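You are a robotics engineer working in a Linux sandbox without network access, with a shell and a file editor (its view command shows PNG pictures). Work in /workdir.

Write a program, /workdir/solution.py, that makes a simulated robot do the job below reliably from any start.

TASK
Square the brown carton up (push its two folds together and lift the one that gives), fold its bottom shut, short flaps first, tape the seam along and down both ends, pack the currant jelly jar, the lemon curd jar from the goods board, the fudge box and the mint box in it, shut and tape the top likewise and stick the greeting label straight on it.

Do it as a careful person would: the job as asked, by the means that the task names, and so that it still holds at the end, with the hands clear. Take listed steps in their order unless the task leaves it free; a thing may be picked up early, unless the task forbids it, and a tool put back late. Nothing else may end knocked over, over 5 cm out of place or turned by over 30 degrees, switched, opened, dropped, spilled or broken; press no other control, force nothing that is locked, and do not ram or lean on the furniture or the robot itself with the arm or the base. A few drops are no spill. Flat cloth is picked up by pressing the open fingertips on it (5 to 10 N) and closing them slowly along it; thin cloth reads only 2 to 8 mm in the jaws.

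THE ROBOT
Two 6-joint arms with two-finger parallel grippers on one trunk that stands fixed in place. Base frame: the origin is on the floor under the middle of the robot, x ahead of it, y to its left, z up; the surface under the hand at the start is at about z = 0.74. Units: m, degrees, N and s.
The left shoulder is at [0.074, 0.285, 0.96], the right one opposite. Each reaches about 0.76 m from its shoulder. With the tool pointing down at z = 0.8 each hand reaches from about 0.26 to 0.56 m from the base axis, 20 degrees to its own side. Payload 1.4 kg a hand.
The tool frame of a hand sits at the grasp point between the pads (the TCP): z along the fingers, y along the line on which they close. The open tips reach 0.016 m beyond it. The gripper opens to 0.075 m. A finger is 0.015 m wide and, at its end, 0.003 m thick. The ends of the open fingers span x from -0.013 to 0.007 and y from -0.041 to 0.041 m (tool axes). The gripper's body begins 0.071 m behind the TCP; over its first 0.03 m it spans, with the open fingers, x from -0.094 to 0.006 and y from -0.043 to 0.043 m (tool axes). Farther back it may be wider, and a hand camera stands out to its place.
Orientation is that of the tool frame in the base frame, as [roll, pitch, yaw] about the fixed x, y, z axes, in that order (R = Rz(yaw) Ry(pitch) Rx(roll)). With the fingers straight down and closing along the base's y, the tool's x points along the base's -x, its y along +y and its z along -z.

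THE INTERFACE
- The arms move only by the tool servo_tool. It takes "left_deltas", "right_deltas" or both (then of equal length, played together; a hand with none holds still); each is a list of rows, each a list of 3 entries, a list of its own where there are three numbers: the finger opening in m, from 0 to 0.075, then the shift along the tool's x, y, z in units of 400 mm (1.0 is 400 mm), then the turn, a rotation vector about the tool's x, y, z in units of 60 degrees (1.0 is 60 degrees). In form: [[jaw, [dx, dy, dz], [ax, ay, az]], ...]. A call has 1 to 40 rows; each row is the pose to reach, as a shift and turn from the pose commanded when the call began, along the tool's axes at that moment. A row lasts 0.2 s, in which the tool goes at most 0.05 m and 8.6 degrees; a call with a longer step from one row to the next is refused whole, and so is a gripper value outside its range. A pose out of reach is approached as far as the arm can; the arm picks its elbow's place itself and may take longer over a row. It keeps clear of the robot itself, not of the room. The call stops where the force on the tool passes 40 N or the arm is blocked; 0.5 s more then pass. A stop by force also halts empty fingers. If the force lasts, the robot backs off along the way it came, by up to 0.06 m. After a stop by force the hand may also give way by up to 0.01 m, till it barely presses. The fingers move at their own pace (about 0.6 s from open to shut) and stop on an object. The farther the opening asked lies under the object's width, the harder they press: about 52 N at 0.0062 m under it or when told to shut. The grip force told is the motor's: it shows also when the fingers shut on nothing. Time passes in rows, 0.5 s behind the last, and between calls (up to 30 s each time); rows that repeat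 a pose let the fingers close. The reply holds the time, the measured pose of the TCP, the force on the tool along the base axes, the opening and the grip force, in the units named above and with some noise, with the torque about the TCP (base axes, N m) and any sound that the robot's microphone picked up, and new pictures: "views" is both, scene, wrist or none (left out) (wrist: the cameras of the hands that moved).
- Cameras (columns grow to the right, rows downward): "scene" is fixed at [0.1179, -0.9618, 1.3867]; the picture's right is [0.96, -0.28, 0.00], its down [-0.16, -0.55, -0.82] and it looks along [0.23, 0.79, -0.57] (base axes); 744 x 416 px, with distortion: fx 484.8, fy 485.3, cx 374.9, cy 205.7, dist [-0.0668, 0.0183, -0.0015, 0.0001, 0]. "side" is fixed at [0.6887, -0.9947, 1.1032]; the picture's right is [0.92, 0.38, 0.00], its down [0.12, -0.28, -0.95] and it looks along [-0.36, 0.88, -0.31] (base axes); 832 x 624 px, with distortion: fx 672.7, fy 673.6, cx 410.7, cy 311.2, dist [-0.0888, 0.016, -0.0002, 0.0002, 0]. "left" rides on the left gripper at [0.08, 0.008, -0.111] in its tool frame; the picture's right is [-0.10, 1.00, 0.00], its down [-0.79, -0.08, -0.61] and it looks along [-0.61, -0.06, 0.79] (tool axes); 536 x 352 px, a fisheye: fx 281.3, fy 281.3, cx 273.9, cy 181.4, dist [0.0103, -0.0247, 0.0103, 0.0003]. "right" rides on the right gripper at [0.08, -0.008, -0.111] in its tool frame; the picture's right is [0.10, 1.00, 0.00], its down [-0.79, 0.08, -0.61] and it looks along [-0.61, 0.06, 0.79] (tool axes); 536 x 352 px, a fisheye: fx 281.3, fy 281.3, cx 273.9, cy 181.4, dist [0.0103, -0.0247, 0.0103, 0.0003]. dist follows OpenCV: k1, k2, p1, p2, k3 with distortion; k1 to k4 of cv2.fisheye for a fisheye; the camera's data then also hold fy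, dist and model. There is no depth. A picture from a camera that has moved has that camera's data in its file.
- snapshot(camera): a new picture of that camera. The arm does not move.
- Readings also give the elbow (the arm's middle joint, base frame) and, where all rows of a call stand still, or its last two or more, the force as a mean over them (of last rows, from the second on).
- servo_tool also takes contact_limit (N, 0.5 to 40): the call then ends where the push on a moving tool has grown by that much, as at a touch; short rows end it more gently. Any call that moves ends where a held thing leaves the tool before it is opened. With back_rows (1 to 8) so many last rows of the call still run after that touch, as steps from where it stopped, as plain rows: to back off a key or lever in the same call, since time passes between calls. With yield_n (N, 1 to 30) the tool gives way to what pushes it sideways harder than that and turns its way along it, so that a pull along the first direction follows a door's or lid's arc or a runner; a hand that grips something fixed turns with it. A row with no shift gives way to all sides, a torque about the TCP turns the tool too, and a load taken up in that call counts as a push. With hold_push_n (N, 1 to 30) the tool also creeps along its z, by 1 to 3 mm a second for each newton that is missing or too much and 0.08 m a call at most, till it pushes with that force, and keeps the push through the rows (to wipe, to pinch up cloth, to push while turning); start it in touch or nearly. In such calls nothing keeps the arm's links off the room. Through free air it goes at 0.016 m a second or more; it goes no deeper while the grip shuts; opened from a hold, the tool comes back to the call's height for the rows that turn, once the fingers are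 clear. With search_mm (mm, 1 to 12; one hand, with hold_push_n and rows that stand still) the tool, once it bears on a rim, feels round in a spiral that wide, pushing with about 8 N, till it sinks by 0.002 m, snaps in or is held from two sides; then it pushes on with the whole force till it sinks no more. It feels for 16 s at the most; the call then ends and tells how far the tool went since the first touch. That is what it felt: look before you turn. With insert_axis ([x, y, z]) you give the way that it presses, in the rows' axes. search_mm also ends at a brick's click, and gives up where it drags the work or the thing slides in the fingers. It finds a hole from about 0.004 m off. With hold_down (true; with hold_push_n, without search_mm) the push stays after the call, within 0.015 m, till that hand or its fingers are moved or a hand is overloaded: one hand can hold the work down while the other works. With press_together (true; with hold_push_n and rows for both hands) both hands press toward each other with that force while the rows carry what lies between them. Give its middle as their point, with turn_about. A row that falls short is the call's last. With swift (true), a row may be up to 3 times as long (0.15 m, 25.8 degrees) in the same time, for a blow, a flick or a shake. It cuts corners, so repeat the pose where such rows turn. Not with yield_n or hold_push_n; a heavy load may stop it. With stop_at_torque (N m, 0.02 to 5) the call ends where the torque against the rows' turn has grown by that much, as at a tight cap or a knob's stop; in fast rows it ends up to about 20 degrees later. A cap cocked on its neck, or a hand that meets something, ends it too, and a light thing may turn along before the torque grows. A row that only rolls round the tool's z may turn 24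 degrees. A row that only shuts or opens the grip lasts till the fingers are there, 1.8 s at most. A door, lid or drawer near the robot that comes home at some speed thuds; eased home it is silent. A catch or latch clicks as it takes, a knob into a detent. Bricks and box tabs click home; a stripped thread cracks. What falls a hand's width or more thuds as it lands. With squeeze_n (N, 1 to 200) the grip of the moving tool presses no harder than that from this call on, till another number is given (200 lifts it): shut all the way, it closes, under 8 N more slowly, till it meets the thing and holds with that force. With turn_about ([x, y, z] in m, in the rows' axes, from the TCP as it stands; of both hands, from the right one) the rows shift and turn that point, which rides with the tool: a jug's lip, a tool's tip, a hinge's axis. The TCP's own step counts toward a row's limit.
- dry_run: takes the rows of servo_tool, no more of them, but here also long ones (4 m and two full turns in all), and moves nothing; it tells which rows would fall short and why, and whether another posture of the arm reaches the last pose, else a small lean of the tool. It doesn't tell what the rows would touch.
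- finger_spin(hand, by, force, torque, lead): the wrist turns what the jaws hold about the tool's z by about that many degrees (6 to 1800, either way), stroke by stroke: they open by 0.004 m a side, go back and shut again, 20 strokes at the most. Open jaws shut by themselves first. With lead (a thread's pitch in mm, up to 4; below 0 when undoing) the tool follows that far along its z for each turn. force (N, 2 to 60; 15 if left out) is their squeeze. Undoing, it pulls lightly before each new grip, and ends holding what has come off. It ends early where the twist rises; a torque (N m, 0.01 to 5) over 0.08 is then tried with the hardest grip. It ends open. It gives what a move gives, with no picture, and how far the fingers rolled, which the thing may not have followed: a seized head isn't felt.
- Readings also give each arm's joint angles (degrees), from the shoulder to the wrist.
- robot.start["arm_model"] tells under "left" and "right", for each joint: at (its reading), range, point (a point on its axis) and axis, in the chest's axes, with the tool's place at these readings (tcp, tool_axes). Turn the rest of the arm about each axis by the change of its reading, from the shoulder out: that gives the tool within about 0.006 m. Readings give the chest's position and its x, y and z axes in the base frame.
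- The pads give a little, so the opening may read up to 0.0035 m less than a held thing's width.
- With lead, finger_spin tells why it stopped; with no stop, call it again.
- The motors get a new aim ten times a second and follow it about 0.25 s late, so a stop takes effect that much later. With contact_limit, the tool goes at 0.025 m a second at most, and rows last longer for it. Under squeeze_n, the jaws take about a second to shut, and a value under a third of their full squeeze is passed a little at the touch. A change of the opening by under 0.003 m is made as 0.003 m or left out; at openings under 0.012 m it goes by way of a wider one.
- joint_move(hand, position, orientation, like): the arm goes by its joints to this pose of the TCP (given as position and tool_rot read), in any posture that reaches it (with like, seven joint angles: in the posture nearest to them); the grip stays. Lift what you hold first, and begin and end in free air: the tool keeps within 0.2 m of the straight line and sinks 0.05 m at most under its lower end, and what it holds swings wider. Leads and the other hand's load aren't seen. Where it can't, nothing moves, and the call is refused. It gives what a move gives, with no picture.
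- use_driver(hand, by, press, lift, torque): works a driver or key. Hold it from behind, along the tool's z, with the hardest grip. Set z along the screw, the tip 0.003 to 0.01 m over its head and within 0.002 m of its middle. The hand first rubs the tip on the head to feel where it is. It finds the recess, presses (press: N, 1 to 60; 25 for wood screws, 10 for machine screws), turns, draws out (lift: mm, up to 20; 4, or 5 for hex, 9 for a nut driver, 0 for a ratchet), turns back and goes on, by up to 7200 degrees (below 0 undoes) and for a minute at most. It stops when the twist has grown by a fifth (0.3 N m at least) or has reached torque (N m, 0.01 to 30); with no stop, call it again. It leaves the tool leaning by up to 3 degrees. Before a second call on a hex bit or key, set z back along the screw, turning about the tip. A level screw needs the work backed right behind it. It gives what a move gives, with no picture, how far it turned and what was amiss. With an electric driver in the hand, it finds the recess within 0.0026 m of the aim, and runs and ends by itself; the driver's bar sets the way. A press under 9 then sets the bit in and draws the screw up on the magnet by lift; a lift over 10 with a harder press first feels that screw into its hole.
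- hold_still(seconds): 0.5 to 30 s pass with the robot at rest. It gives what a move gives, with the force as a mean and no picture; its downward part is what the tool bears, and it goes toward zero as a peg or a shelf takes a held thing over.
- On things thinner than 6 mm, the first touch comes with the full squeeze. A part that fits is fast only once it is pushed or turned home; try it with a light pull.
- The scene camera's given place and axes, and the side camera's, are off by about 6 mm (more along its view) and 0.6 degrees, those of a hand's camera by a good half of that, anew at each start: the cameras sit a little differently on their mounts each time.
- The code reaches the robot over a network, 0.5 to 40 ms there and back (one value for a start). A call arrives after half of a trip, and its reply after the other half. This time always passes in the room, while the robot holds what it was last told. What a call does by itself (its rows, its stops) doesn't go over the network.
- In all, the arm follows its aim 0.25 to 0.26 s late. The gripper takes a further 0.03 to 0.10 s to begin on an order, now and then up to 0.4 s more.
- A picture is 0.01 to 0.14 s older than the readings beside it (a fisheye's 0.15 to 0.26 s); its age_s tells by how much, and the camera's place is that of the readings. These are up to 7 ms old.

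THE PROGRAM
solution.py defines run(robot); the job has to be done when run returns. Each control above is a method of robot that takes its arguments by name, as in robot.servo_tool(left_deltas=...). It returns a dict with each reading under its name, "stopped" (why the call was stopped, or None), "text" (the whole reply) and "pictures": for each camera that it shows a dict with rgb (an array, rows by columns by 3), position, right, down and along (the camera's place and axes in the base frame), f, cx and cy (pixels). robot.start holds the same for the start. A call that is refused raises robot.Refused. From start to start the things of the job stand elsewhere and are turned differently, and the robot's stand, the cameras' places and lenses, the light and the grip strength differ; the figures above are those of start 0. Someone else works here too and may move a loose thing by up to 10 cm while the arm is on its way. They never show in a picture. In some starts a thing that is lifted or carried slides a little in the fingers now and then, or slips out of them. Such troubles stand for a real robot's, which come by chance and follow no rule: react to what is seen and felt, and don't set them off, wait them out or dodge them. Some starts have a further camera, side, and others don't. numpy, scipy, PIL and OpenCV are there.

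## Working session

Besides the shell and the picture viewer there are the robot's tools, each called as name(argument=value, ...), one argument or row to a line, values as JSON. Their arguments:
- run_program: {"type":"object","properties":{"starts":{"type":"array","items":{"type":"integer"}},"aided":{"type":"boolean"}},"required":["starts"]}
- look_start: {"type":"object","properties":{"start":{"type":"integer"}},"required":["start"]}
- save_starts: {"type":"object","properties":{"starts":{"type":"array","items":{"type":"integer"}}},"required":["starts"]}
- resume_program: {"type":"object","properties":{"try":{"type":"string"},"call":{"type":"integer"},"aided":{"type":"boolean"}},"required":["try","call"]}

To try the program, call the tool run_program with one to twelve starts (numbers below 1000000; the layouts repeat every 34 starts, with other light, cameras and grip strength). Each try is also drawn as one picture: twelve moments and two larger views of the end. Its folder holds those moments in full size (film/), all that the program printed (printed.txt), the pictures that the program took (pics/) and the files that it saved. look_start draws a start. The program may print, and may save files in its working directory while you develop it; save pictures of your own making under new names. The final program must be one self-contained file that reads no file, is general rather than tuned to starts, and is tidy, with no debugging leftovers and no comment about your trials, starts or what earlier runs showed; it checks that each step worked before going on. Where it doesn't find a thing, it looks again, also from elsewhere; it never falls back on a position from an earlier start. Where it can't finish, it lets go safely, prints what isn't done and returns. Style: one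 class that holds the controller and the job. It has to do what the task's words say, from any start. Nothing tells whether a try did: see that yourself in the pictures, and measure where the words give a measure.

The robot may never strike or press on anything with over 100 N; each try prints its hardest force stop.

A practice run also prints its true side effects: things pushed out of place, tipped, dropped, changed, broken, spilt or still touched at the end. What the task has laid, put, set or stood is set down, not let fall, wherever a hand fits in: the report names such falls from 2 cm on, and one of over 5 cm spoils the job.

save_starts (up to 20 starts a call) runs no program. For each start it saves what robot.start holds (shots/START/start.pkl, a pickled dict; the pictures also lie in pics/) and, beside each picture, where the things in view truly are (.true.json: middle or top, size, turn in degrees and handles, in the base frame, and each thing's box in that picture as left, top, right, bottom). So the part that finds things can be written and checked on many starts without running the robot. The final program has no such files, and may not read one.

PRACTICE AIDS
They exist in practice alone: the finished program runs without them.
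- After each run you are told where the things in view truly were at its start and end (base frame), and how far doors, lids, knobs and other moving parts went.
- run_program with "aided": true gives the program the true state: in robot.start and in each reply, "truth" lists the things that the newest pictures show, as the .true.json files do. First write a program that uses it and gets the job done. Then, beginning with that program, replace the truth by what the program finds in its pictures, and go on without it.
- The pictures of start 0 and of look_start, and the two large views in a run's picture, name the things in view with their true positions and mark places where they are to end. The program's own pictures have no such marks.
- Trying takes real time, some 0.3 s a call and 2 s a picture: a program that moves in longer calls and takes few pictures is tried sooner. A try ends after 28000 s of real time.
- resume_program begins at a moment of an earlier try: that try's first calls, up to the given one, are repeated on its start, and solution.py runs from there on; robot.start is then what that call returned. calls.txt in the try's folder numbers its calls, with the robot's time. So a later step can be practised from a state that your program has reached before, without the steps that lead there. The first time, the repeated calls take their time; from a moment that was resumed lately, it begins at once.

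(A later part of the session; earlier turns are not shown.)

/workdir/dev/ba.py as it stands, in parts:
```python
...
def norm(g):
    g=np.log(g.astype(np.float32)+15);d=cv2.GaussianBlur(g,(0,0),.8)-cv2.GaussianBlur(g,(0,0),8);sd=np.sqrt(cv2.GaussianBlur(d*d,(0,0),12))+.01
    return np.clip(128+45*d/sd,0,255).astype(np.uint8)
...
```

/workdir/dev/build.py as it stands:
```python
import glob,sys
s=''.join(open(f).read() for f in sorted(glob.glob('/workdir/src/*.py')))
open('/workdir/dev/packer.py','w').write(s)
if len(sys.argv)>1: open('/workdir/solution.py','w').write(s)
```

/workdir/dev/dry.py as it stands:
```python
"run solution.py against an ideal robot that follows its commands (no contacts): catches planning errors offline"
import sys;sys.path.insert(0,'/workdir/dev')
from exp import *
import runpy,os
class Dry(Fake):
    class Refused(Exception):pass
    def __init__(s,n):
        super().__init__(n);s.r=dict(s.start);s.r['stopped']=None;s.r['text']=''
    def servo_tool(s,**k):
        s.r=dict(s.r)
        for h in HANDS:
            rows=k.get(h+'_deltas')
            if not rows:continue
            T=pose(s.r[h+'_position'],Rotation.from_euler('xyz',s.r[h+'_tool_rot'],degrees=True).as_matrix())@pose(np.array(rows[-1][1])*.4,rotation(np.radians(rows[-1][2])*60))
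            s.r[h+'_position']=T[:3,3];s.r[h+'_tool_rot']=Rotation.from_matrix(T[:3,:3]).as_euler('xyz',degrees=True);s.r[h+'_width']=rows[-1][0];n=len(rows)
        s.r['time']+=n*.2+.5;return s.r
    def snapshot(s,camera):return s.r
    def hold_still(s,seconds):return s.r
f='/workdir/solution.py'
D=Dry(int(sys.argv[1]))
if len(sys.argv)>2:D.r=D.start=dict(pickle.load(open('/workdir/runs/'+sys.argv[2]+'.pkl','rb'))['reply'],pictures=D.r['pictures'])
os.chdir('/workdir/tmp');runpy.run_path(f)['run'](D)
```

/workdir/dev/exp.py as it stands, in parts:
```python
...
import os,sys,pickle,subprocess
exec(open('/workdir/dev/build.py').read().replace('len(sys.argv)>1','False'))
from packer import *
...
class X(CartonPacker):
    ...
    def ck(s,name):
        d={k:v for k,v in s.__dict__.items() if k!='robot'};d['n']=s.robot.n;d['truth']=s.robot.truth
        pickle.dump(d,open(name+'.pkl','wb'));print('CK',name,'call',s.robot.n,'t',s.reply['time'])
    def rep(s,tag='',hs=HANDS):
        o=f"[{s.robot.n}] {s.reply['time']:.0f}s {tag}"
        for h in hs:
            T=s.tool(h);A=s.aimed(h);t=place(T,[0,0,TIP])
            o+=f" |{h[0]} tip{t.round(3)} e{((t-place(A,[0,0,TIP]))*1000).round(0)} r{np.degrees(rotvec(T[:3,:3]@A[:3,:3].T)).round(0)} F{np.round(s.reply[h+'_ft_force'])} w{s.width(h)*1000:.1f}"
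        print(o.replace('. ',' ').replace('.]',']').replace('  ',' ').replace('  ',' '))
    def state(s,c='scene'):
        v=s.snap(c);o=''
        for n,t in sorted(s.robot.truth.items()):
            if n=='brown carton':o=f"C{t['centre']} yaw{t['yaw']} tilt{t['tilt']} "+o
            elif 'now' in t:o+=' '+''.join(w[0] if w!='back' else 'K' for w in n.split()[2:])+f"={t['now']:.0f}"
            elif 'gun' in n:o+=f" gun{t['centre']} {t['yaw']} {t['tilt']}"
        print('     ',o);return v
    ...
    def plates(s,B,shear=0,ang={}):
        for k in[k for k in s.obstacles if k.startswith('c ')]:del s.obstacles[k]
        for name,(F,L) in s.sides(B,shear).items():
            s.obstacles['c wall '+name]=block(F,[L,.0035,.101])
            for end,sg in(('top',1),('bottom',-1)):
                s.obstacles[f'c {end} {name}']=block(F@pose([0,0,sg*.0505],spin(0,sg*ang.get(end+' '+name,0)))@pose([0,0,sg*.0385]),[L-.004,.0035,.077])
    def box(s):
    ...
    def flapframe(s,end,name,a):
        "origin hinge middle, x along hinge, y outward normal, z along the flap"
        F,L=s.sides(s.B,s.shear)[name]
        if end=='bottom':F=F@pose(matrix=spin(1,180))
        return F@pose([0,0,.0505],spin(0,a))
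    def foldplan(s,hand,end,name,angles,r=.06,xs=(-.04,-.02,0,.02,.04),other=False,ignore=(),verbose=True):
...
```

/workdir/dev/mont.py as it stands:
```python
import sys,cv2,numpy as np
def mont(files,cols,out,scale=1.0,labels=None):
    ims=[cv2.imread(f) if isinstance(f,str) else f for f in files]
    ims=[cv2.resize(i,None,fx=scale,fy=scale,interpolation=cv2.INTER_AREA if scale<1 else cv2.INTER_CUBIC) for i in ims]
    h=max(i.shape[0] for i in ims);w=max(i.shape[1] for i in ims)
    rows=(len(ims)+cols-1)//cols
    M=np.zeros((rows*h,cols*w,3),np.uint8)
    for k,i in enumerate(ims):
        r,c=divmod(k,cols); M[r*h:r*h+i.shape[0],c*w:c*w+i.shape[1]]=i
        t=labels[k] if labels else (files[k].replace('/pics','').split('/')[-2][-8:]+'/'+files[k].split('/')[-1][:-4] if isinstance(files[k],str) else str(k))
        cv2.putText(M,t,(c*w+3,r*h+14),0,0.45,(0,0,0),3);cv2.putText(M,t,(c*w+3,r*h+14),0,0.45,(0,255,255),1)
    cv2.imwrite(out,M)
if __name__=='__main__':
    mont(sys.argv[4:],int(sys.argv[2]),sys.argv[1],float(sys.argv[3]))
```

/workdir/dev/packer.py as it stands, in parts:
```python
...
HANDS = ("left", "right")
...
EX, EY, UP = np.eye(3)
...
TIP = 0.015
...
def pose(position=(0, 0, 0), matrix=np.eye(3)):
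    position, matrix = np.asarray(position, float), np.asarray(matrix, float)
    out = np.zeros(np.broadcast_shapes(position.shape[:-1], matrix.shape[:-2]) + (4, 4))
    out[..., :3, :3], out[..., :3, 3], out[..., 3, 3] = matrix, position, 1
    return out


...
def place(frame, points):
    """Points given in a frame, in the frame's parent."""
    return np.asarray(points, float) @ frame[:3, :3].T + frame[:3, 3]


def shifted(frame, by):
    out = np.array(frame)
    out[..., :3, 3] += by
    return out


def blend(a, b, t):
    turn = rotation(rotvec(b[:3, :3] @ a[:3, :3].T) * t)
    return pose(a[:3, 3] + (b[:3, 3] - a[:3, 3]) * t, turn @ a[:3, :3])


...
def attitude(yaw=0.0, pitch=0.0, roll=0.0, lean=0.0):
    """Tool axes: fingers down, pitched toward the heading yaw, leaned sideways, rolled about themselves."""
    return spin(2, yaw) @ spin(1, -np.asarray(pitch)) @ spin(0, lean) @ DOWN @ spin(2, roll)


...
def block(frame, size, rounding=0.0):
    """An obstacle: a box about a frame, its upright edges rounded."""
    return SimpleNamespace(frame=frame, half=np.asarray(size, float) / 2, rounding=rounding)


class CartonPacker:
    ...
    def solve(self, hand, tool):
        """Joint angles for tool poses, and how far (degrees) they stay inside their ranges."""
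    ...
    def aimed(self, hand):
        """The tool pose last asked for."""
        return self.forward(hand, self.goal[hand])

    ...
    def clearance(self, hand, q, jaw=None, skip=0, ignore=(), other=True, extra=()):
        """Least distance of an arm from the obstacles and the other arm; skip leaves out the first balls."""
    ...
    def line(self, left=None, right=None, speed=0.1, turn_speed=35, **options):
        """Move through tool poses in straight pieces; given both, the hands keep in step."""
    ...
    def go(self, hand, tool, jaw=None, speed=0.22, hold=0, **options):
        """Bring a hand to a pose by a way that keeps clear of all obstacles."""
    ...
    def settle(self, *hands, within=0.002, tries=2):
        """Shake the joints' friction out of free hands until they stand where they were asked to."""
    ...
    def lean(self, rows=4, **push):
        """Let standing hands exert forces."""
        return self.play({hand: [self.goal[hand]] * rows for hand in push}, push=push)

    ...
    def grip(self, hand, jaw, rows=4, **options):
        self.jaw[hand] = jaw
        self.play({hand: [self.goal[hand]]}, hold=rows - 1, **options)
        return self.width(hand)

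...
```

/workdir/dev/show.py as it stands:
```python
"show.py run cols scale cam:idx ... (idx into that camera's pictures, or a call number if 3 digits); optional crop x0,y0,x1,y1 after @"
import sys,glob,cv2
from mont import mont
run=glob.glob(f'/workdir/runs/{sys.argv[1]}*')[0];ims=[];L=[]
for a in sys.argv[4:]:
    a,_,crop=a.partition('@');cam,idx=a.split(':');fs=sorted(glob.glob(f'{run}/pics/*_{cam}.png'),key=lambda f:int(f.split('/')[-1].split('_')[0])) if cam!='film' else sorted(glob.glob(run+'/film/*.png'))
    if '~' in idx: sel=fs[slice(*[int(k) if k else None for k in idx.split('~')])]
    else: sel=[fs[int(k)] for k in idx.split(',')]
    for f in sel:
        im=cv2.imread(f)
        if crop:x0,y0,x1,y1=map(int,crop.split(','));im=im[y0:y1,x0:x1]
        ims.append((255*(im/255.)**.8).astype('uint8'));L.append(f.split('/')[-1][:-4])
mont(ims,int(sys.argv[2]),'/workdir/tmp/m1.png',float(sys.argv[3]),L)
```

resume_program(
  try="036_start3",
  call=64,
  aided=true,
)

```text
start 3: the program ran to its end; ended at 132 s after 34 calls; force stops 0; side effects: visit carton left bottom is still touched; picture: runs/038_start3/film.png
truly, at the start (base frame, m): brown carton middle [0.469, -0.156, 0.742], turned -86.0 degrees; currant jelly jar middle [0.5, 0.061, 0.784], turned 170.0 degrees; brown carton inside top [0.425, -0.159, 0.818], turned -86.0 degrees; lemon curd jar middle [0.411, 0.077, 0.784], turned 170.0 degrees; fudge box middle [0.516, 0.155, 0.769], turned 170.0 degrees; mint box middle [0.427, 0.17, 0.769], turned 170.0 degrees; greeting label middle [0.71, 0.081, 0.815], turned -79.0 degrees; brown carton left bottom flap middle [0.382, -0.132, 0.748], turned to 0.0 degrees (shut 90.0, open 0.0); brown carton front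 bottom flap middle [0.38, -0.162, 0.742], turned to 0.0 degrees (shut 90.0, open 0.0); brown carton left wall middle [0.467, -0.126, 0.748], turned to 2.0 degrees (shut 90.0, open 0.0); brown carton back bottom flap middle [0.391, -0.312, 0.751], turned to 0.0 degrees (shut 90.0, open 0.0); brown carton right bottom flap middle [0.397, -0.341, 0.744], turned to -0.0 degrees (shut 90.0, open 0.0); brown carton left top flap middle [0.552, -0.12, 0.748], turned to 0.0 degrees (shut 90.0, open 0.0); goods board middle [0.463, 0.115, 0.744], turned 170.0 degrees; brown carton back wall middle [0.479, -0.305, 0.751], turned to 178.0 degrees (shut 90.0, open 0.0); brown carton front top flap middle [0.558, -0.15, 0.742], turned to 0.0 degrees (shut 90.0, open 0.0)
truly, at the end (base frame, m): brown carton middle [0.499, -0.082, 0.875], turned 158.0 degrees; currant jelly jar middle [0.5, 0.061, 0.784], turned 170.0 degrees; brown carton inside top [0.473, -0.155, 0.919], turned 158.0 degrees; lemon curd jar middle [0.411, 0.077, 0.784], turned 170.0 degrees; fudge box middle [0.516, 0.155, 0.769], turned 170.0 degrees; mint box middle [0.427, 0.17, 0.769], turned 170.0 degrees; greeting label middle [0.71, 0.081, 0.815], turned -79.0 degrees; brown carton left bottom flap middle [0.562, -0.192, 0.95], turned to 7.5 degrees (shut 90.0, open 0.0); brown carton left wall middle [0.56, -0.19, 0.865], turned to 83.3 degrees (shut 90.0, open 0.0); brown carton back bottom flap middle [0.431, -0.221, 0.964], turned to -0.9 degrees (shut 90.0, open 0.0); brown carton front bottom flap middle [0.506, -0.085, 0.963], turned to -1.5 degrees (shut 90.0, open 0.0); brown carton back wall middle [0.424, -0.217, 0.875], turned to 96.7 degrees (shut 90.0, open 0.0); brown carton left top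 flap middle [0.553, -0.187, 0.781], turned to 0.0 degrees (shut 90.0, open 0.0); brown carton right bottom flap middle [0.371, -0.112, 0.969], turned to 1.3 degrees (shut 90.0, open 0.0); brown carton right wall middle [0.363, -0.108, 0.885], turned to 83.3 degrees (shut 90.0, open 0.0); brown carton back top flap middle [0.418, -0.212, 0.787], turned to 0.7 degrees (shut 90.0, open 0.0)
truly, parts that move: brown carton left bottom flap turns from 90 (shut) to 0 (open) degrees: 0 at the start, -0.3 to 54.6 on the way, 7.5 at the end; brown carton front bottom flap turns from 90 (shut) to 0 (open) degrees: 0 at the start, -7.9 to 0.1 on the way, -1.5 at the end; brown carton left wall turns from 90 (shut) to 0 (open) degrees: 2 at the start, 2 to 84.7 on the way, 83.3 at the end; brown carton back bottom flap turns from 90 (shut) to 0 (open) degrees: 0 at the start, -0.9 to 0 on the way, -0.9 at the end; brown carton right bottom flap turns from 90 (shut) to 0 (open) degrees: -0 at the start, -0 to 1.3 on the way, 1.3 at the end; brown carton left top flap turns from 90 (shut) to 0 (open) degrees: 0 at the start, 0 to 0 on the way, 0 at the end; brown carton back wall turns from 90 (shut) to 0 (open) degrees: 178 at the start, 95.4 to 178 on the way, 96.7 at the end; brown carton front top flap turns from 90 (shut) to 0 (open) degrees: 0 at the start, 0 to 1 on the way, 1 at the end
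100 fbf=0 ftf=0 lbf=10 ltf=0 lw=80 rbf=1 rw=80
[79] 117s 15 |r tip[ 0.538 -0.189 0.967] e[ 1 -1 -3] r[ 0 0 -0] F[6 1 8] w2.5
    F [-11.2  -0.3 -10.4] hinge torque 2.961 robot -0.492
      C[0.491, -0.083, 0.866] yaw161.0 tilt90  Kbf=-1 Ktf=1 Kw=100 fbf=0 ftf=0 lbf=15 ltf=0 lw=80 rbf=1 rw=80
[81] 118s 20 |r tip[ 0.533 -0.187 0.966] e[ 1 -1 -3] r[0 0 0] F[5 0 6] w2.5
    F [-12.2  -0.4 -11. ] hinge torque 3.322 robot -0.433
      C[0.49, -0.083, 0.866] yaw161.0 tilt90  Kbf=-1 Ktf=1 Kw=99 fbf=-1 ftf=0 lbf=20 ltf=0 lw=81 rbf=1 rw=81
[83] 120s 30 |r tip[ 0.524 -0.183 0.962] e[-1 -1 -3] r[0 0 0] F[5 0 6] w2.5
    F [-6.3 -0.  -8. ] hinge torque 1.596 robot -0.498
      C[0.488, -0.083, 0.866] yaw161.0 tilt90  Kbf=-1 Ktf=1 Kw=99 fbf=-2 ftf=0 lbf=30 ltf=0 lw=81 rbf=1 rw=81
[85] 121s 40 |r tip[ 0.517 -0.179 0.956] e[-1 -1 -3] r[1 1 0] F[ 4 -1 6] w2.5
    F [-7.9 -0.6 -8.8] hinge torque 2.004 robot -0.4
      C[0.488, -0.083, 0.866] yaw161.0 tilt90  Kbf=-1 Ktf=1 Kw=99 fbf=-4 ftf=0 lbf=40 ltf=0 lw=81 rbf=1 rw=81
[87] 123s 55 |r tip[ 0.507 -0.175 0.946] e[-2 -1 -2] r[1 1 0] F[ 2 -1 6] w2.5
    F [-1.7  1.7 -8.9] hinge torque 1.116 robot -0.454
      C[0.487, -0.082, 0.866] yaw160.0 tilt90  Kbf=-1 Ktf=1 Kw=98 fbf=-8 ftf=0 lbf=55 ltf=0 lw=82 rbf=1 rw=82
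CK a60 call 88 t 123.4
[89] 125s 45 |r tip[ 0.512 -0.177 0.953] e[-3 -1 -3] r[0 1 0] F[-1 -1 6] w2.6
    F [ 3.9  1.3 -5.2] hinge torque -0.919 robot 0.035
      C[0.489, -0.076, 0.866] yaw157.0 tilt90  Kbf=-1 Ktf=0 Kw=95 fbf=-2 ftf=1 lbf=45 ltf=0 lw=85 rbf=1 rw=85
[91] 127s 35 |r tip[ 0.518 -0.18 0.959] e[-3 -0 -3] r[0 1 0] F[-3 -1 6] w2.6
    F [ 4.5  0.8 -5.5] hinge torque -1.078 robot 0.147
      C[0.489, -0.076, 0.866] yaw157.0 tilt90  Kbf=-1 Ktf=0 Kw=96 fbf=-2 ftf=1 lbf=35 ltf=0 lw=84 rbf=1 rw=84
[93] 129s 20 |r tip[ 0.529 -0.186 0.965] e[-3 -0 -3] r[ 0 0 -0] F[-3 0 5] w2.6
    F [10.8  1.3 -1.5] hinge torque -3.049 robot 0.302
      C[0.489, -0.076, 0.867] yaw157.0 tilt90  Kbf=-1 Ktf=1 Kw=96 fbf=-2 ftf=1 lbf=21 ltf=0 lw=84 rbf=1 rw=84
[95] 130s 10 |r tip[ 0.54 -0.192 0.968] e[-0 -1 -4] r[ 0 0 -0] F[-4 -1 3] w2.6
    F [ 5.5  0.3 -3.3] hinge torque -1.639 robot 0.422
      C[0.492, -0.078, 0.869] yaw157.0 tilt90  Kbf=-1 Ktf=1 Kw=96 fbf=-2 ftf=1 lbf=12 ltf=0 lw=84 rbf=1 rw=84
[97] 132s 0 |r tip[ 0.555 -0.199 0.968] e[ 6 -4 -4] r[-1 -1 -0] F[-4 0 2] w2.6
    F [15.6  0.3  3.3] hinge torque -4.464 robot 0.489
      C[0.499, -0.082, 0.875] yaw158.0 tilt91  Kbf=-1 Ktf=1 Kw=97 fbf=-2 ftf=1 lbf=8 ltf=0 lw=83 rbf=1 rw=83
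```

```bash
cd /workdir && cat > solution.py <<'E'
import sys;sys.path.insert(0,'/workdir/dev')
from exp import *
def run(robot):
    b=X(robot,'038_start3/a60');h='right'
    b.lean(right=0*UP);b.state('side');b.grip(h,.05);b.state('side');T=b.aimed(h);b.line(right=shifted(T,-.04*T[:3,2]));b.state('side');b.box();b.bearing[h]=TIP*UP
    a0=b.ang['bottom left']
    R=b.foldplan('right','bottom','left',[a0,60,90,120],r=.055)
    b.go(h,R(a0,.055,.015),0);b.settle(h);last=a0
    for a in(60,80,95,115):
        b.line(right=[R(x,.055) for x in np.linspace(last,a,4)[1:]],speed=.04,hold=1);b.rep(a,[h]);b.state('side')
        n=b.flapframe('bottom','left',a)[:3,1];b.lean(right=-4*n);b.rep(a,[h]);b.state('side');b.lean(right=0*n)
        if a>90:b.state('right')
        last=a-45;b.line(right=[R(x,.055) for x in np.linspace(a,last,4)[1:]],speed=.06,hold=1);b.state('side')
    b.ck('f')
E
python3 dev/dry.py 3 038_start3/a60 2>&1 | grep -v "^      C" | cut -c1-200 | head -8
```

```text
box [ 0.452 -0.15   0.866] x [-0.94  0.34 -0.01] z [ 0.01 -0.   -1.  ] shear 8.2 res 0.0043
fold right left [ 0. 20.  0.  0.] m 25.0 c 18.0 x [-0.94  0.   -0.34] z [ 0.34  0.   -0.94]
[98] 136s 60 |r tip[ 0.523 -0.161 0.979] e[13 3 30] r[ 1 -5 -1] F[ 2 -1 6] w0.0
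[100] 137s 60 |r tip[ 0.506 -0.157 0.962] e[-4 7 14] r[ 1 -0 0] F[ 2 -1 6] w0.0
[105] 143s 80 |r tip[ 0.518 -0.156 0.96 ] e[15 4 29] r[ 1 -5 -1] F[ 2 -1 6] w0.0
[107] 144s 80 |r tip[ 0.508 -0.156 0.945] e[ 5 4 13] r[ 1 -2 -0] F[ 2 -1 6] w0.0
[112] 150s 95 |r tip[ 0.519 -0.155 0.946] e[17 5 29] r[ 1 -5 -1] F[ 2 -1 6] w0.0
[114] 151s 95 |r tip[ 0.514 -0.157 0.932] e[13 2 15] r[ 0 -3 -1] F[ 2 -1 6] w0.0
```

resume_program(
  try="038_start3",
  call=88,
  aided=true,
)

```text
start 3: the program ran to its end; ended at 163 s after 37 calls; force stops 0; side effects: none; picture: runs/039_start3/film.png
truly, at the start (base frame, m): brown carton middle [0.469, -0.156, 0.742], turned -86.0 degrees; currant jelly jar middle [0.5, 0.061, 0.784], turned 170.0 degrees; brown carton inside top [0.425, -0.159, 0.818], turned -86.0 degrees; lemon curd jar middle [0.411, 0.077, 0.784], turned 170.0 degrees; fudge box middle [0.516, 0.155, 0.769], turned 170.0 degrees; mint box middle [0.427, 0.17, 0.769], turned 170.0 degrees; greeting label middle [0.71, 0.081, 0.815], turned -79.0 degrees; brown carton left bottom flap middle [0.382, -0.132, 0.748], turned to 0.0 degrees (shut 90.0, open 0.0); brown carton front bottom flap middle [0.38, -0.162, 0.742], turned to 0.0 degrees (shut 90.0, open 0.0); brown carton left wall middle [0.467, -0.126, 0.748], turned to 2.0 degrees (shut 90.0, open 0.0); brown carton back bottom flap middle [0.391, -0.312, 0.751], turned to 0.0 degrees (shut 90.0, open 0.0); brown carton right bottom flap middle [0.397, -0.341, 0.744], turned to -0.0 degrees (shut 90.0, open 0.0); brown carton left top flap middle [0.552, -0.12, 0.748], turned to 0.0 degrees (shut 90.0, open 0.0); goods board middle [0.463, 0.115, 0.744], turned 170.0 degrees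; brown carton back wall middle [0.479, -0.305, 0.751], turned to 178.0 degrees (shut 90.0, open 0.0); brown carton front top flap middle [0.558, -0.15, 0.742], turned to 0.0 degrees (shut 90.0, open 0.0)
truly, at the end (base frame, m): brown carton middle [0.416, -0.04, 0.866], turned 162.0 degrees; currant jelly jar middle [0.5, 0.061, 0.784], turned 170.0 degrees; brown carton inside top [0.392, -0.113, 0.911], turned 162.0 degrees; lemon curd jar middle [0.411, 0.077, 0.784], turned 170.0 degrees; fudge box middle [0.516, 0.155, 0.769], turned 170.0 degrees; mint box middle [0.427, 0.17, 0.769], turned 170.0 degrees; greeting label middle [0.71, 0.081, 0.815], turned -79.0 degrees; brown carton left bottom flap middle [0.468, -0.135, 0.947], turned to 27.5 degrees (shut 90.0, open 0.0); brown carton left wall middle [0.484, -0.143, 0.866], turned to 81.8 degrees (shut 90.0, open 0.0); brown carton front bottom flap middle [0.416, -0.039, 0.955], turned to -1.5 degrees (shut 90.0, open 0.0); brown carton back bottom flap middle [0.349, -0.179, 0.955], turned to -0.8 degrees (shut 90.0, open 0.0); brown carton back wall middle [0.349, -0.178, 0.866], turned to 98.1 degrees (shut 90.0, open 0.0); brown carton left top flap middle [0.484, -0.143, 0.781], turned to 0.0 degrees (shut 90.0, open 0.0); brown carton right bottom flap middle [0.282, -0.076, 0.951], turned to 1.3 degrees (shut 90.0, open 0.0); brown carton front top flap middle [0.416, -0.041, 0.778], turned to 0.9 degrees (shut 90.0, open 0.0); brown carton back top flap middle [0.349, -0.178, 0.778], turned to 0.6 degrees (shut 90.0, open 0.0)
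truly, parts that move: brown carton left bottom flap turns from 90 (shut) to 0 (open) degrees: 0 at the start, -0.3 to 54.6 on the way, 27.5 at the end; brown carton front bottom flap turns from 90 (shut) to 0 (open) degrees: 0 at the start, -7.9 to 0.1 on the way, -1.5 at the end; brown carton left wall turns from 90 (shut) to 0 (open) degrees: 2 at the start, 2 to 83.7 on the way, 81.8 at the end; brown carton back bottom flap turns from 90 (shut) to 0 (open) degrees: 0 at the start, -0.9 to 0 on the way, -0.8 at the end; brown carton right bottom flap turns from 90 (shut) to 0 (open) degrees: -0 at the start, -0 to 1.3 on the way, 1.3 at the end; brown carton left top flap turns from 90 (shut) to 0 (open) degrees: 0 at the start, 0 to 0 on the way, 0 at the end; brown carton back wall turns from 90 (shut) to 0 (open) degrees: 178 at the start, 96.3 to 178 on the way, 98.1 at the end; brown carton front top flap turns from 90 (shut) to 0 (open) degrees: 0 at the start, 0 to 0.9 on the way, 0.9 at the end
 -0.074, 0.866] yaw159.0 tilt90  Kbf=-1 Ktf=1 Kw=96 fbf=-2 ftf=1 lbf=28 ltf=0 lw=84 rbf=1 rw=84
      C[0.476, -0.075, 0.866] yaw158.0 tilt90  Kbf=-1 Ktf=1 Kw=97 fbf=-2 ftf=1 lbf=27 ltf=0 lw=83 rbf=1 rw=83
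box [ 0.44  -0.143  0.866] x [-0.93  0.37 -0.01] z [ 0.01 -0.   -1.  ] shear 6.6 res 0.0043
fold right left [20. 20. 40.  0.] m 23.0 c 17.0 x [-0.9   0.36 -0.26] z [ 0.32  0.12 -0.94]
[96] 136s 60 |r tip[ 0.5 -0.162 0.948] e[ 3 -2 -0] r[-0 -1 -0] F[5 1 1] w0.0
      C[0.446, -0.056, 0.866] yaw161.0 tilt90  Kbf=-1 Ktf=1 Kw=98 fbf=-2 ftf=1 lbf=29 ltf=0 lw=82 rbf=1 rw=82
[98] 138s 60 |r tip[ 0.484 -0.161 0.941] e[-13 -1 -8] r[-1 3 0] F[ 2 -0 1] w0.0
      C[0.428, -0.046, 0.866] yaw162.0 tilt90  Kbf=-1 Ktf=1 Kw=98 fbf=-2 ftf=1 lbf=29 ltf=0 lw=82 rbf=1
      C[0.428, -0.046, 0.866] yaw162.0 tilt90  Kbf=-1 Kw=98 fbf=-2 ftf=1 lbf=27 ltf=0 lw=82 rbf=1 rw=82
[103] 143s 80 |r tip[ 0.491 -0.157 0.93 ] e[ 1 -1 -1] r[ 0 0 -0] F[4 0 2] w0.0
      C[0.428, -0.046, 0.866] yaw162.0 tilt90  Kbf=-1 Ktf=1 Kw=98 fbf=-2 ftf=1 lbf=28 ltf=0 lw=82 rbf=1
[105] 145s 80 |r tip[ 0.483 -0.16 0.923] e[-7 -3 -8] r[-1 2 -0] F[-0 -2 1] w0.0
      C[0.418, -0.041, 0.866] yaw162.0 tilt90  Kbf=-1 Ktf=1 Kw=98 fbf=-2 ftf=1 lbf=28 ltf=0 lw=82 rbf=1
      C[0.417, -0.04, 0.866] yaw162.0 tilt90  Kbf=-1 Ktf=1 Kw=98 fbf=-2 ftf=1 lbf=28 ltf=0 lw=82 rbf=1
[110] 151s 95 |r tip[ 0.488 -0.156 0.914] e[-0 -1 -3] r[-0 0 -0] F[5 1 1] w0.0
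      C[0.417, -0.04, 0.866] yaw162.0 tilt90  Kbf=-1 Ktf=1 Kw=98 fbf=-2 ftf=1 lbf=28 ltf=0 lw=82 rbf=1
[112] 152s 95 |r tip[ 0.487 -0.159 0.911] e[-1 -4 -6] r[-1 0 -0] F[-3 -1 0] w0.0
      C[0.417, -0.04, 0.866] yaw162.0 tilt90  Kbf=-1 Ktf=1 Kw=98 fbf=-2 ftf=1 lbf=28 ltf=0 lw=82 rbf=1
      C[0.416, -0.04, 0.866] yaw162.0 tilt90  Kbf=-1 Ktf=1 Kw=98 fbf=-2 ftf=1 lbf=28 ltf=0 lw=82 rbf=1
      C[0.416, -0.04, 0.866] yaw162.0 tilt90  Kbf=-1 Ktf=1 Kw=98 fbf=-2 ftf=1 lbf=28 ltf=0 lw=82 rbf=1
[118] 158s 115 |r tip[ 0.491 -0.157 0.9 ] e[0 0 2] r[ 0 -0 -0] F[-0 0 2] w0.0
      C[0.416, -0.04, 0.866] yaw162.0 tilt90  Kbf=-1 Ktf=1 Kw=98 fbf=-2 ftf=1 lbf=28 ltf=0 lw=82 rbf=1
[120] 160s 115 |r tip[ 0.493 -0.166 0.888] e[ 2 -8 -10] r[-2 0 -1] F[1 0 1] w0.0
      C[0.416, -0.04, 0.866] yaw162.0 tilt90  Kbf=-1 Ktf=1 Kw=98 fbf=-2 ftf=1 lbf=28 ltf=0 lw=82 rw=82
      C[0.416, -0.04, 0.866] yaw162.0 tilt90  Kbf=-1 Ktf=1 Kw=98 fbf=-2 ftf=1 lbf=28 ltf=0 lw=82 rw=82
      C[0.416, -0.04, 0.866] yaw162.0 tilt90  Kbf=-1 Ktf=1 Kw=98 fbf=-2 ftf=1 lbf=28 ltf=0 lw=82 rbf=1
CK f call 125 t 163.3
```

```bash
cd /workdir/dev; head -22 ../runs/039_start3/printed.txt | cut -c1-200; rm -f ../tmp/m1.png; python3 show.py 039 3 0.7 side:-13,-5,-2@100,0,736,480 right:-2,-1
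```

```text
      C[0.488, -0.079, 0.867] yaw159.0 tilt90  Kbf=-1 Ktf=1 Kw=97 fbf=-6 ftf=1 lbf=54 ltf=0 lw=83 rbf=1 rw=83
      C[0.479, -0.074, 0.866] yaw159.0 tilt90  Kbf=-1 Ktf=1 Kw=96 fbf=-2 ftf=1 lbf=28 ltf=0 lw=84 rbf=1 rw=84
      C[0.476, -0.075, 0.866] yaw158.0 tilt90  Kbf=-1 Ktf=1 Kw=97 fbf=-2 ftf=1 lbf=27 ltf=0 lw=83 rbf=1 rw=83
box [ 0.44  -0.143  0.866] x [-0.93  0.37 -0.01] z [ 0.01 -0.   -1.  ] shear 6.6 res 0.0043
fold right left [20. 20. 40.  0.] m 23.0 c 17.0 x [-0.9   0.36 -0.26] z [ 0.32  0.12 -0.94]
[96] 136s 60 |r tip[ 0.5 -0.162 0.948] e[ 3 -2 -0] r[-0 -1 -0] F[5 1 1] w0.0
      C[0.446, -0.056, 0.866] yaw161.0 tilt90  Kbf=-1 Ktf=1 Kw=98 fbf=-2 ftf=1 lbf=29 ltf=0 lw=82 rbf=1 rw=82
[98] 138s 60 |r tip[ 0.484 -0.161 0.941] e[-13 -1 -8] r[-1 3 0] F[ 2 -0 1] w0.0
      C[0.428, -0.046, 0.866] yaw162.0 tilt90  Kbf=-1 Ktf=1 Kw=98 fbf=-2 ftf=1 lbf=29 ltf=0 lw=82 rbf=1
      C[0.428, -0.046, 0.866] yaw162.0 tilt90  Kbf=-1 Kw=98 fbf=-2 ftf=1 lbf=27 ltf=0 lw=82 rbf=1 rw=82
[103] 143s 80 |r tip[ 0.491 -0.157 0.93 ] e[ 1 -1 -1] r[ 0 0 -0] F[4 0 2] w0.0
      C[0.428, -0.046, 0.866] yaw162.0 tilt90  Kbf=-1 Ktf=1 Kw=98 fbf=-2 ftf=1 lbf=28 ltf=0 lw=82 rbf=1
[105] 145s 80 |r tip[ 0.483 -0.16 0.923] e[-7 -3 -8] r[-1 2 -0] F[-0 -2 1] w0.0
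      C[0.418, -0.041, 0.866] yaw162.0 tilt90  Kbf=-1 Ktf=1 Kw=98 fbf=-2 ftf=1 lbf=28 ltf=0 lw=82 rbf=1
      C[0.417, -0.04, 0.866] yaw162.0 tilt90  Kbf=-1 Ktf=1 Kw=98 fbf=-2 ftf=1 lbf=28 ltf=0 lw=82 rbf=1
[110] 151s 95 |r tip[ 0.488 -0.156 0.914] e[-0 -1 -3] r[-0 0 -0] F[5 1 1] w0.0
      C[0.417, -0.04, 0.866] yaw162.0 tilt90  Kbf=-1 Ktf=1 Kw=98 fbf=-2 ftf=1 lbf=28 ltf=0 lw=82 rbf=1
[112] 152s 95 |r tip[ 0.487 -0.159 0.911] e[-1 -4 -6] r[-1 0 -0] F[-3 -1 0] w0.0
      C[0.417, -0.04, 0.866] yaw162.0 tilt90  Kbf=-1 Ktf=1 Kw=98 fbf=-2 ftf=1 lbf=28 ltf=0 lw=82 rbf=1
      C[0.416, -0.04, 0.866] yaw162.0 tilt90  Kbf=-1 Ktf=1 Kw=98 fbf=-2 ftf=1 lbf=28 ltf=0 lw=82 rbf=1
      C[0.416, -0.04, 0.866] yaw162.0 tilt90  Kbf=-1 Ktf=1 Kw=98 fbf=-2 ftf=1 lbf=28 ltf=0 lw=82 rbf=1
[118] 158s 115 |r tip[ 0.491 -0.157 0.9 ] e[0 0 2] r[ 0 -0 -0] F[-0 0 2] w0.0
```

View /workdir/tmp/m1.png

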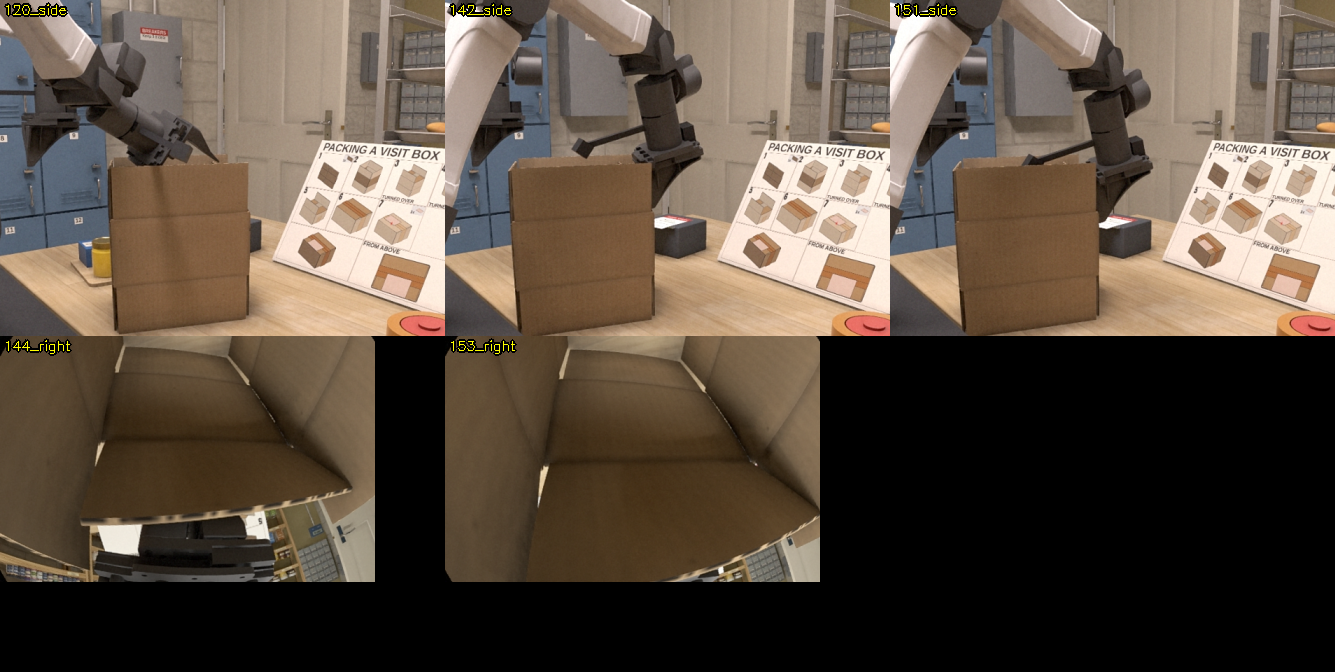

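```bash
cd /workdir
cat >> dev/exp.py <<'E'
    def rimplan(s,end,name,hands=HANDS,last=125,other=False,beta0=42,xs=(-.04,-.02,0,.02,.04),verbose=True,ell=.018,r2=.052):
        F0=s.flapframe(end,name,0);Fa=lambda a:s.flapframe(end,name,a)
        g=np.array(np.meshgrid(np.arange(-180,180,15),np.arange(0,71,10),np.arange(-180,180,15),indexing='ij')).reshape(3,-1);R=attitude(*g)
        E=np.array([(x,y,-1) for x in(0,-.9) for y in(-.14,.14)]);C=np.array([(x,y,TIP) for x in(.006,-.005) for y in(-.003,.003)])
        e=np.einsum('ij,njk,ek->nei',F0[:3,:3].T,R,E);be=np.degrees(np.arctan2(-e[...,1],e[...,2]));k=be.argmax(1);beta=be.max(1)
        pc=C[k]+E[k]*(ell/np.hypot(e[np.arange(len(k)),k,1],e[np.arange(len(k)),k,2]))[:,None]
        def P(a,R,pt,x,r):return pose(place(Fa(a),[x,.002,r])-np.einsum('...ij,...j->...i',R,pt),R)
        def score(h,T,A,skip):
            q,m=s.solve(h,T);m=m.min(1);v=np.minimum(m,15)-100.;i=np.flatnonzero(m>3)
            if len(i):
                c=np.min([np.minimum(s.clearance(h,q[i,j],jaw=0,other=other,ignore=[f'c {end} {name}','c wall']),s.clearance(h,q[i,j],jaw=0,skip=skip,other=False,extra=[block(Fa(a)@pose([0,0,.037]),[.15,.0035,.075])],ignore=[f'c {end} {name}'])+.005) for j,a in enumerate(A)],0)*1e3
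                v[i]=np.minimum(np.minimum(m[i],c),15)+.03*c
            return v,q
        res=[]
        for h in hands:
          for x in xs:
            i=np.flatnonzero((beta>beta0-5)&(beta<beta0+15)&(np.linalg.norm(pc-C[k],axis=1)<.03));A=(0,35)
            v1,q1=score(h,np.stack([P(a,R[i],pc[i],x,.075) for a in A],1),A,14);v1-=.15*abs(beta[i]-beta0)
            A=(85,last);v2,q2=score(h,np.stack([P(a,R,TIP*UP,x,r2) for a in A],1),A,10)
            i1=np.argsort(-v1)[:60];i2=np.argsort(-v2)[:200]
            d=np.degrees(np.abs(q1[i1,None,1]-q2[None,i2,0]).max(-1));v=np.minimum(v1[i1,None],v2[None,i2])+.1*(v1[i1,None]+v2[None,i2])-.06*d-60*abs(x)
            a,c=np.unravel_index(v.argmax(),v.shape);res.append((v[a,c],h,x,i[i1[a]],i2[c],v1[i1[a]],v2[i2[c]],d[a,c]))
        v,h,x,i,j,v1,v2,d=max(res,key=lambda r:r[0])
        if verbose:print('rim',name,h,x,g[:,i],g[:,j],'beta',beta[i].round(),np.round([v1,v2,d]))
        def path(a):
            t=np.clip((a-35)/50,0,1);Rm=blend(pose(matrix=R[i]),pose(matrix=R[j]),t)[:3,:3]
            if a<=35:return P(a,R[i],pc[i],x,.075)
            return P(a,Rm,C[k[i]]*(1-t)+TIP*UP*t,x,(.075-ell)*(1-t)+r2*t)
        return h,path
    def rimfold(s,end,name,h,path,tau=.3,lean=18,steps=(0,10,25,45,70,90,110,125),cam='side'):
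        inw=-s.flapframe(end,name,0)[:3,1];T=path(0)
        s.go(h,shifted(T,.02*UP-.008*inw),0);s.settle(h);s.line(**{h:T},speed=.03)
        last=0
        for a in steps:
            l=lean*np.clip((100-a)/40,0,1);F=min(tau/((.075 if a<40 else .055)*np.sin(np.radians(min(a,90)+l))),14)
            s.line(**{h:[path(x) for x in np.linspace(last,a,4)[1:]]},speed=.03,hold=1,push={h:F*(np.sin(np.radians(l))*inw-np.cos(np.radians(l))*UP)});last=a;s.rep(a,[h]);s.state(cam)
        s.line(**{h:[path(a-20),shifted(path(min(a-20,90)),.11*UP)]},speed=.08,push={h:[0*UP]*4});s.state(cam);s.box()
E
cat > solution.py <<'E'
import sys;sys.path.insert(0,'/workdir/dev')
from exp import *
def run(robot):
    b=X(robot,'036_start3/p3')
    for name in('right','left'):
        h,path=b.rimplan('bottom',name,['right']);b.rimfold('bottom',name,h,path);b.ck(name)
E
time python3 dev/dry.py 3 036_start3/p3 2>&1 | grep -v "^      C" | cut -c1-200 | head -28
```

```text
rim right right 0 [45 10 60] [ 0 10 15] beta 40.0 [16. 16.  8.]
[69] 109s 0 |r tip[ 0.358 -0.118 0.942] e[ 14 -22 -35] r[-7 0 -1] F[ 2 0 -2] w0.0
[71] 110s 10 |r tip[ 0.367 -0.115 0.954] e[ 12 -13 -22] r[-4 0 -1] F[ 2 0 -2] w0.0
[73] 112s 25 |r tip[ 0.382 -0.119 0.954] e[ 10 -8 -17] r[-3 -0 -0] F[ 2 0 -2] w0.0
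[75] 114s 45 |r tip[ 0.4 -0.133 0.938] e[ 10 -10 -18] r[-3 -0 -1] F[ 2 0 -2] w0.0
[77] 116s 70 |r tip[ 0.403 -0.138 0.915] e[ 1 -8 -20] r[-3 1 -0] F[ 2 0 -2] w0.0
[79] 118s 90 |r tip[ 0.4 -0.138 0.897] e[ -6 -5 -21] r[-2 3 -0] F[ 2 0 -2] w0.0
[81] 120s 110 |r tip[ 0.394 -0.136 0.879] e[ -9 -4 -20] r[-2 3 -0] F[ 2 0 -2] w0.0
[83] 121s 125 |r tip[ 0.389 -0.134 0.869] e[-10 -4 -19] r[-2 3 -0] F[ 2 0 -2] w0.0
box [ 0.459 -0.146  0.866] x [-0.94  0.35 -0.01] z [ 0.01 -0.01 -1.  ] shear 8.0 res 0.0045
CK right call 86 t 123.80000000000003
rim left right 0 [-15  40 -15] [ 0 20 15] beta 42.0 [16. 16. 17.]
[91] 132s 0 |r tip[ 0.506 -0.184 0.908] e[-67 7 -75] r[-1 20 2] F[ 2 0 -2] w0.0
[93] 133s 10 |r tip[ 0.52 -0.179 0.93 ] e[-42 5 -52] r[-1 13 2] F[ 2 0 -2] w0.0
[95] 135s 25 |r tip[ 0.517 -0.172 0.94 ] e[-28 3 -36] r[-0 9 1] F[ 2 0 -2] w0.0
[97] 137s 45 |r tip[ 0.498 -0.164 0.923] e[-29 2 -37] r[-0 9 1] F[ 2 0 -2] w0.0
[99] 139s 70 |r tip[ 0.492 -0.159 0.909] e[-23 0 -29] r[-0 7 0] F[ 2 0 -2] w0.0
[101] 141s 90 |r tip[ 0.494 -0.16 0.889] e[-17 -3 -29] r[-1 6 -0] F[ 2 0 -2] w0.0
[103] 143s 110 |r tip[ 0.497 -0.163 0.871] e[-16 -5 -29] r[-1 5 -0] F[ 2 0 -2] w0.0
[105] 144s 125 |r tip[ 0.501 -0.167 0.859] e[-17 -5 -30] r[-1 5 0] F[ 2 0 -2] w0.0
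box [ 0.459 -0.146  0.866] x [-0.94  0.35 -0.01] z [ 0.01 -0.01 -1.  ] shear 8.0 res 0.0045
CK left call 108 t 146.5000000000001
real	0m11.297s
user	0m10.661s
sys	0m0.499s
```

resume_program(
  try="036_start3",
  call=64,
  aided=true,
)

```text
start 3: the program crashed; ended at 155 s after 40 calls; force stops 0; side effects: visit carton left bottom is still touched; picture: runs/040_start3/film.png
truly, at the start (base frame, m): brown carton middle [0.469, -0.156, 0.742], turned -86.0 degrees; currant jelly jar middle [0.5, 0.061, 0.784], turned 170.0 degrees; brown carton inside top [0.425, -0.159, 0.818], turned -86.0 degrees; lemon curd jar middle [0.411, 0.077, 0.784], turned 170.0 degrees; fudge box middle [0.516, 0.155, 0.769], turned 170.0 degrees; mint box middle [0.427, 0.17, 0.769], turned 170.0 degrees; greeting label middle [0.71, 0.081, 0.815], turned -79.0 degrees; brown carton left bottom flap middle [0.382, -0.132, 0.748], turned to 0.0 degrees (shut 90.0, open 0.0); brown carton front bottom flap middle [0.38, -0.162, 0.742], turned to 0.0 degrees (shut 90.0, open 0.0); brown carton left wall middle [0.467, -0.126, 0.748], turned to 2.0 degrees (shut 90.0, open 0.0); brown carton back bottom flap middle [0.391, -0.312, 0.751], turned to 0.0 degrees (shut 90.0, open 0.0); brown carton right bottom flap middle [0.397, -0.341, 0.744], turned to -0.0 degrees (shut 90.0, open 0.0); brown carton left top flap middle [0.552, -0.12, 0.748], turned to 0.0 degrees (shut 90.0, open 0.0); goods board middle [0.463, 0.115, 0.744], turned 170.0 degrees; brown carton back wall middle [0.479, -0.305, 0.751], turned to 178.0 degrees (shut 90.0, open 0.0); brown carton front top flap middle [0.558, -0.15, 0.742], turned to 0.0 degrees (shut 90.0, open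 0.0)
truly, at the end (base frame, m): brown carton middle [0.522, -0.097, 0.866], turned 153.0 degrees; currant jelly jar middle [0.5, 0.061, 0.784], turned 170.0 degrees; brown carton inside top [0.488, -0.165, 0.911], turned 153.0 degrees; lemon curd jar middle [0.411, 0.077, 0.784], turned 170.0 degrees; fudge box middle [0.516, 0.155, 0.769], turned 170.0 degrees; mint box middle [0.427, 0.17, 0.769], turned 170.0 degrees; greeting label middle [0.71, 0.081, 0.815], turned -79.0 degrees; brown carton left wall middle [0.578, -0.211, 0.866], turned to 85.4 degrees (shut 90.0, open 0.0); brown carton left bottom flap middle [0.551, -0.194, 0.934], turned to 56.5 degrees (shut 90.0, open 0.0); brown carton left top flap middle [0.578, -0.211, 0.781], turned to 0.0 degrees (shut 90.0, open 0.0); brown carton back bottom flap middle [0.442, -0.229, 0.955], turned to -1.3 degrees (shut 90.0, open 0.0); brown carton back wall middle [0.443, -0.228, 0.866], turned to 94.6 degrees (shut 90.0, open 0.0); brown carton front bottom flap middle [0.523, -0.095, 0.955], turned to -2.6 degrees (shut 90.0, open 0.0); brown carton back top flap middle [0.443, -0.228, 0.778], turned to -0.2 degrees (shut 90.0, open 0.0); brown carton front top flap middle [0.521, -0.099, 0.778], turned to 3.9 degrees (shut 90.0, open 0.0); brown carton right bottom flap middle [0.397, -0.12, 0.95], turned to 17.2 degrees (shut 90.0, open 0.0)
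truly, parts that move: brown carton left bottom flap turns from 90 (shut) to 0 (open) degrees: 0 at the start, -0.3 to 56.5 on the way, 56.5 at the end; brown carton front bottom flap turns from 90 (shut) to 0 (open) degrees: 0 at the start, -5.2 to 0.1 on the way, -2.6 at the end; brown carton left wall turns from 90 (shut) to 0 (open) degrees: 2 at the start, 2 to 85.4 on the way, 85.4 at the end; brown carton back bottom flap turns from 90 (shut) to 0 (open) degrees: 0 at the start, -5.5 to 0 on the way, -1.3 at the end; brown carton right bottom flap turns from 90 (shut) to 0 (open) degrees: -0 at the start, -0 to 40.1 on the way, 17.2 at the end; brown carton left top flap turns from 90 (shut) to 0 (open) degrees: 0 at the start, 0 to 0 on the way, 0 at the end; brown carton back wall turns from 90 (shut) to 0 (open) degrees: 178 at the start, 94.6 to 178 on the way, 94.6 at the end; brown carton front top flap turns from 90 (shut) to 0 (open) degrees: 0 at the start, 0 to 3.9 on the way, 3.9 at the end
0.0042
CK right call 85 t 130.8
rim left right 0.04 [ 15  40 -45] [  0  20 -90] beta 41.0 [16. 15. 28.]
[89] 141s 0 |r tip[ 0.609 -0.253 0.941] e[-40 10 -40] r[ 1 11 1] F[-1 0 8] w0.0
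      C[0.563, -0.124, 0.866] yaw161.0 tilt90  Kbf=-1 Ktf=0 Kw=98 fbf=-2 lbf=36 ltf=0 lw=82 rbf=17 rw=82
[91] 143s 10 |r tip[ 0.59 -0.254 0.919] e[-48 4 -60] r[ 1 14 -0] F[2 0 2] w0.0
      C[0.543, -0.112, 0.866] yaw156.0 tilt90  Kbf=-1 Ktf=1 Kw=99 fbf=-3 ftf=1 lbf=32 ltf=0 lw=81 rbf=17 rw=81
[93] 145s 25 |r tip[ 0.588 -0.249 0.927] e[-32 1 -47] r[ 0 11 -0] F[ 4 -1 1] w0.0
      C[0.537, -0.107, 0.866] yaw156.0 tilt90  Kbf=-1 Ktf=1 Kw=101 fbf=-2 ftf=1 lbf=23 ltf=0 lw=79 rbf=17 rw=79
[95] 147s 45 |r tip[ 0.568 -0.245 0.925] e[-30 2 -34] r[ 0 9 -0] F[-4 -1 1] w0.0
      C[0.519, -0.102, 0.866] yaw154.0 tilt90  Kbf=-1 Ktf=1 Kw=99 fbf=-2 ftf=1 lbf=24 ltf=0 lw=81 rbf=17 rw=81
[97] 149s 70 |r tip[ 0.573 -0.243 0.928] e[-12 1 -9] r[ 1 3 -1] F[-4 -3 3] w0.0
      C[0.52, -0.101, 0.866] yaw154.0 tilt90  Kbf=-1 Ktf=1 Kw=100 fbf=-3 ftf=1 lbf=29 ltf=0 lw=80 rbf=17 rw=80
[99] 151s 90 |r tip[ 0.576 -0.24 0.923] e[-6 5 6] r[ 2 1 -0] F[ 0 -0 9] w0.0
      C[0.52, -0.1, 0.866] yaw154.0 tilt90  Kbf=-1 Ktf=-0 Kw=100 fbf=-5 ftf=2 lbf=38 ltf=0 lw=80 rbf=17 rw=80
[101] 153s 110 |r tip[ 0.578 -0.24 0.903] e[-6 6 3] r[2 1 0] F[-2 -0 8] w0.0
      C[0.521, -0.098, 0.866] yaw154.0 tilt90  Kbf=-1 Ktf=-0 Kw=96 fbf=-4 ftf=4 lbf=54 ltf=0 lw=84 rbf=17
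[103] 154s 125 |r tip[ 0.586 -0.242 0.897] e[-3 7 10] r[2 0 0] F[-4 -0 9] w0.0
      C[0.522, -0.097, 0.866] yaw153.0 tilt90  Kbf=-1 Ktf=-0 Kw=95 fbf=-3 ftf=4 lbf=56 ltf=0 lw=85 rbf=17
Traceback (most recent call last):
  File "solution.py", line 6, in run
    h,path=b.rimplan('bottom',name,['right']);b.rimfold('bottom',name,h,path);b.ck(name)
                                              ~~~~~~~~~^^^^^^^^^^^^^^^^^^^^^^
  File "/workdir/dev/exp.py", line 237, in rimfold
    s.line(**{h:[path(a-20),shifted(path(min(a-20,90)),.11*UP)]},speed=.08,push={h:[0*UP]*4});s.state(cam);s.box()
    ~~~~~~^^^^^^^^^^^^^^^^^^^^^^^^^^^^^^^^^^^^^^^^^^^^^^^^^^^^^^^^^^^^^^^^^^^^^^^^^^^^^^^^^^^
  File "/workdir/dev/packer.py", line 434, in line
    raise Unfinished(f"a place is out of the {h} arm's reach")
packer.Unfinished: a place is out of the right arm's reach
```

```bash
cd /workdir/dev; head -12 ../runs/040_start3/printed.txt | cut -c1-200; rm -f ../tmp/m1.png; python3 show.py 040 4 0.55 side:-18,-16,-14,-11,-9,-7,-4,-1@100,0,736,520
```

```text
rim right right 0 [45 10 60] [ 0 10 15] beta 40.0 [16. 16.  8.]
[68] 115s 0 |r tip[ 0.361 -0.106 0.966] e[ 17 -10 -10] r[-3 -3 -1] F[-1 2 8] w0.0
      C[0.494, -0.084, 0.866] yaw161.0 tilt90  Kbf=-1 Ktf=0 Kw=99 fbf=0 ftf=1 lbf=-0 lw=81 rbf=17 rtf=-0 rw=81
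[70] 116s 10 |r tip[ 0.363 -0.109 0.966] e[ 7 -7 -9] r[-2 -1 -0] F[-5 -0 2] w0.0
      C[0.499, -0.087, 0.866] yaw161.0 tilt90  Kbf=-1 Ktf=0 Kw=102 fbf=0 ftf=1 lbf=-0 lw=78 rbf=17 rtf=-0 rw=78
[72] 118s 25 |r tip[ 0.375 -0.116 0.967] e[ 3 -4 -3] r[-1 -0 -0] F[-5 1 2] w0.0
      C[0.517, -0.096, 0.866] yaw161.0 tilt90  Kbf=-1 Ktf=0 Kw=104 fbf=0 lbf=-0 lw=76 rbf=15 rtf=-0 rw=76
[74] 120s 45 |r tip[ 0.393 -0.124 0.961] e[ 3 -1 5] r[-0 -1 -0] F[-3 0 7] w0.0
      C[0.52, -0.097, 0.866] yaw160.0 tilt90  Kbf=-4 Ktf=0 Kw=103 fbf=0 lbf=-0 lw=77 rbf=26 rtf=-0 rw=77
[76] 122s 70 |r tip[ 0.406 -0.138 0.931] e[ 4 -7 -5] r[-2 -0 -0] F[-0 -1 3] w0.0
      C[0.564, -0.122, 0.866] yaw162.0 tilt90  Kbf=-1 Ktf=0 Kw=102 fbf=0 ftf=1 lbf=-0 rbf=18 rtf=-0 rw=78
[78] 124s 90 |r tip[ 0.408 -0.138 0.917] e[ 2 -4 -1] r[-1 -1 -0] F[-1 -0 6] w0.0
```

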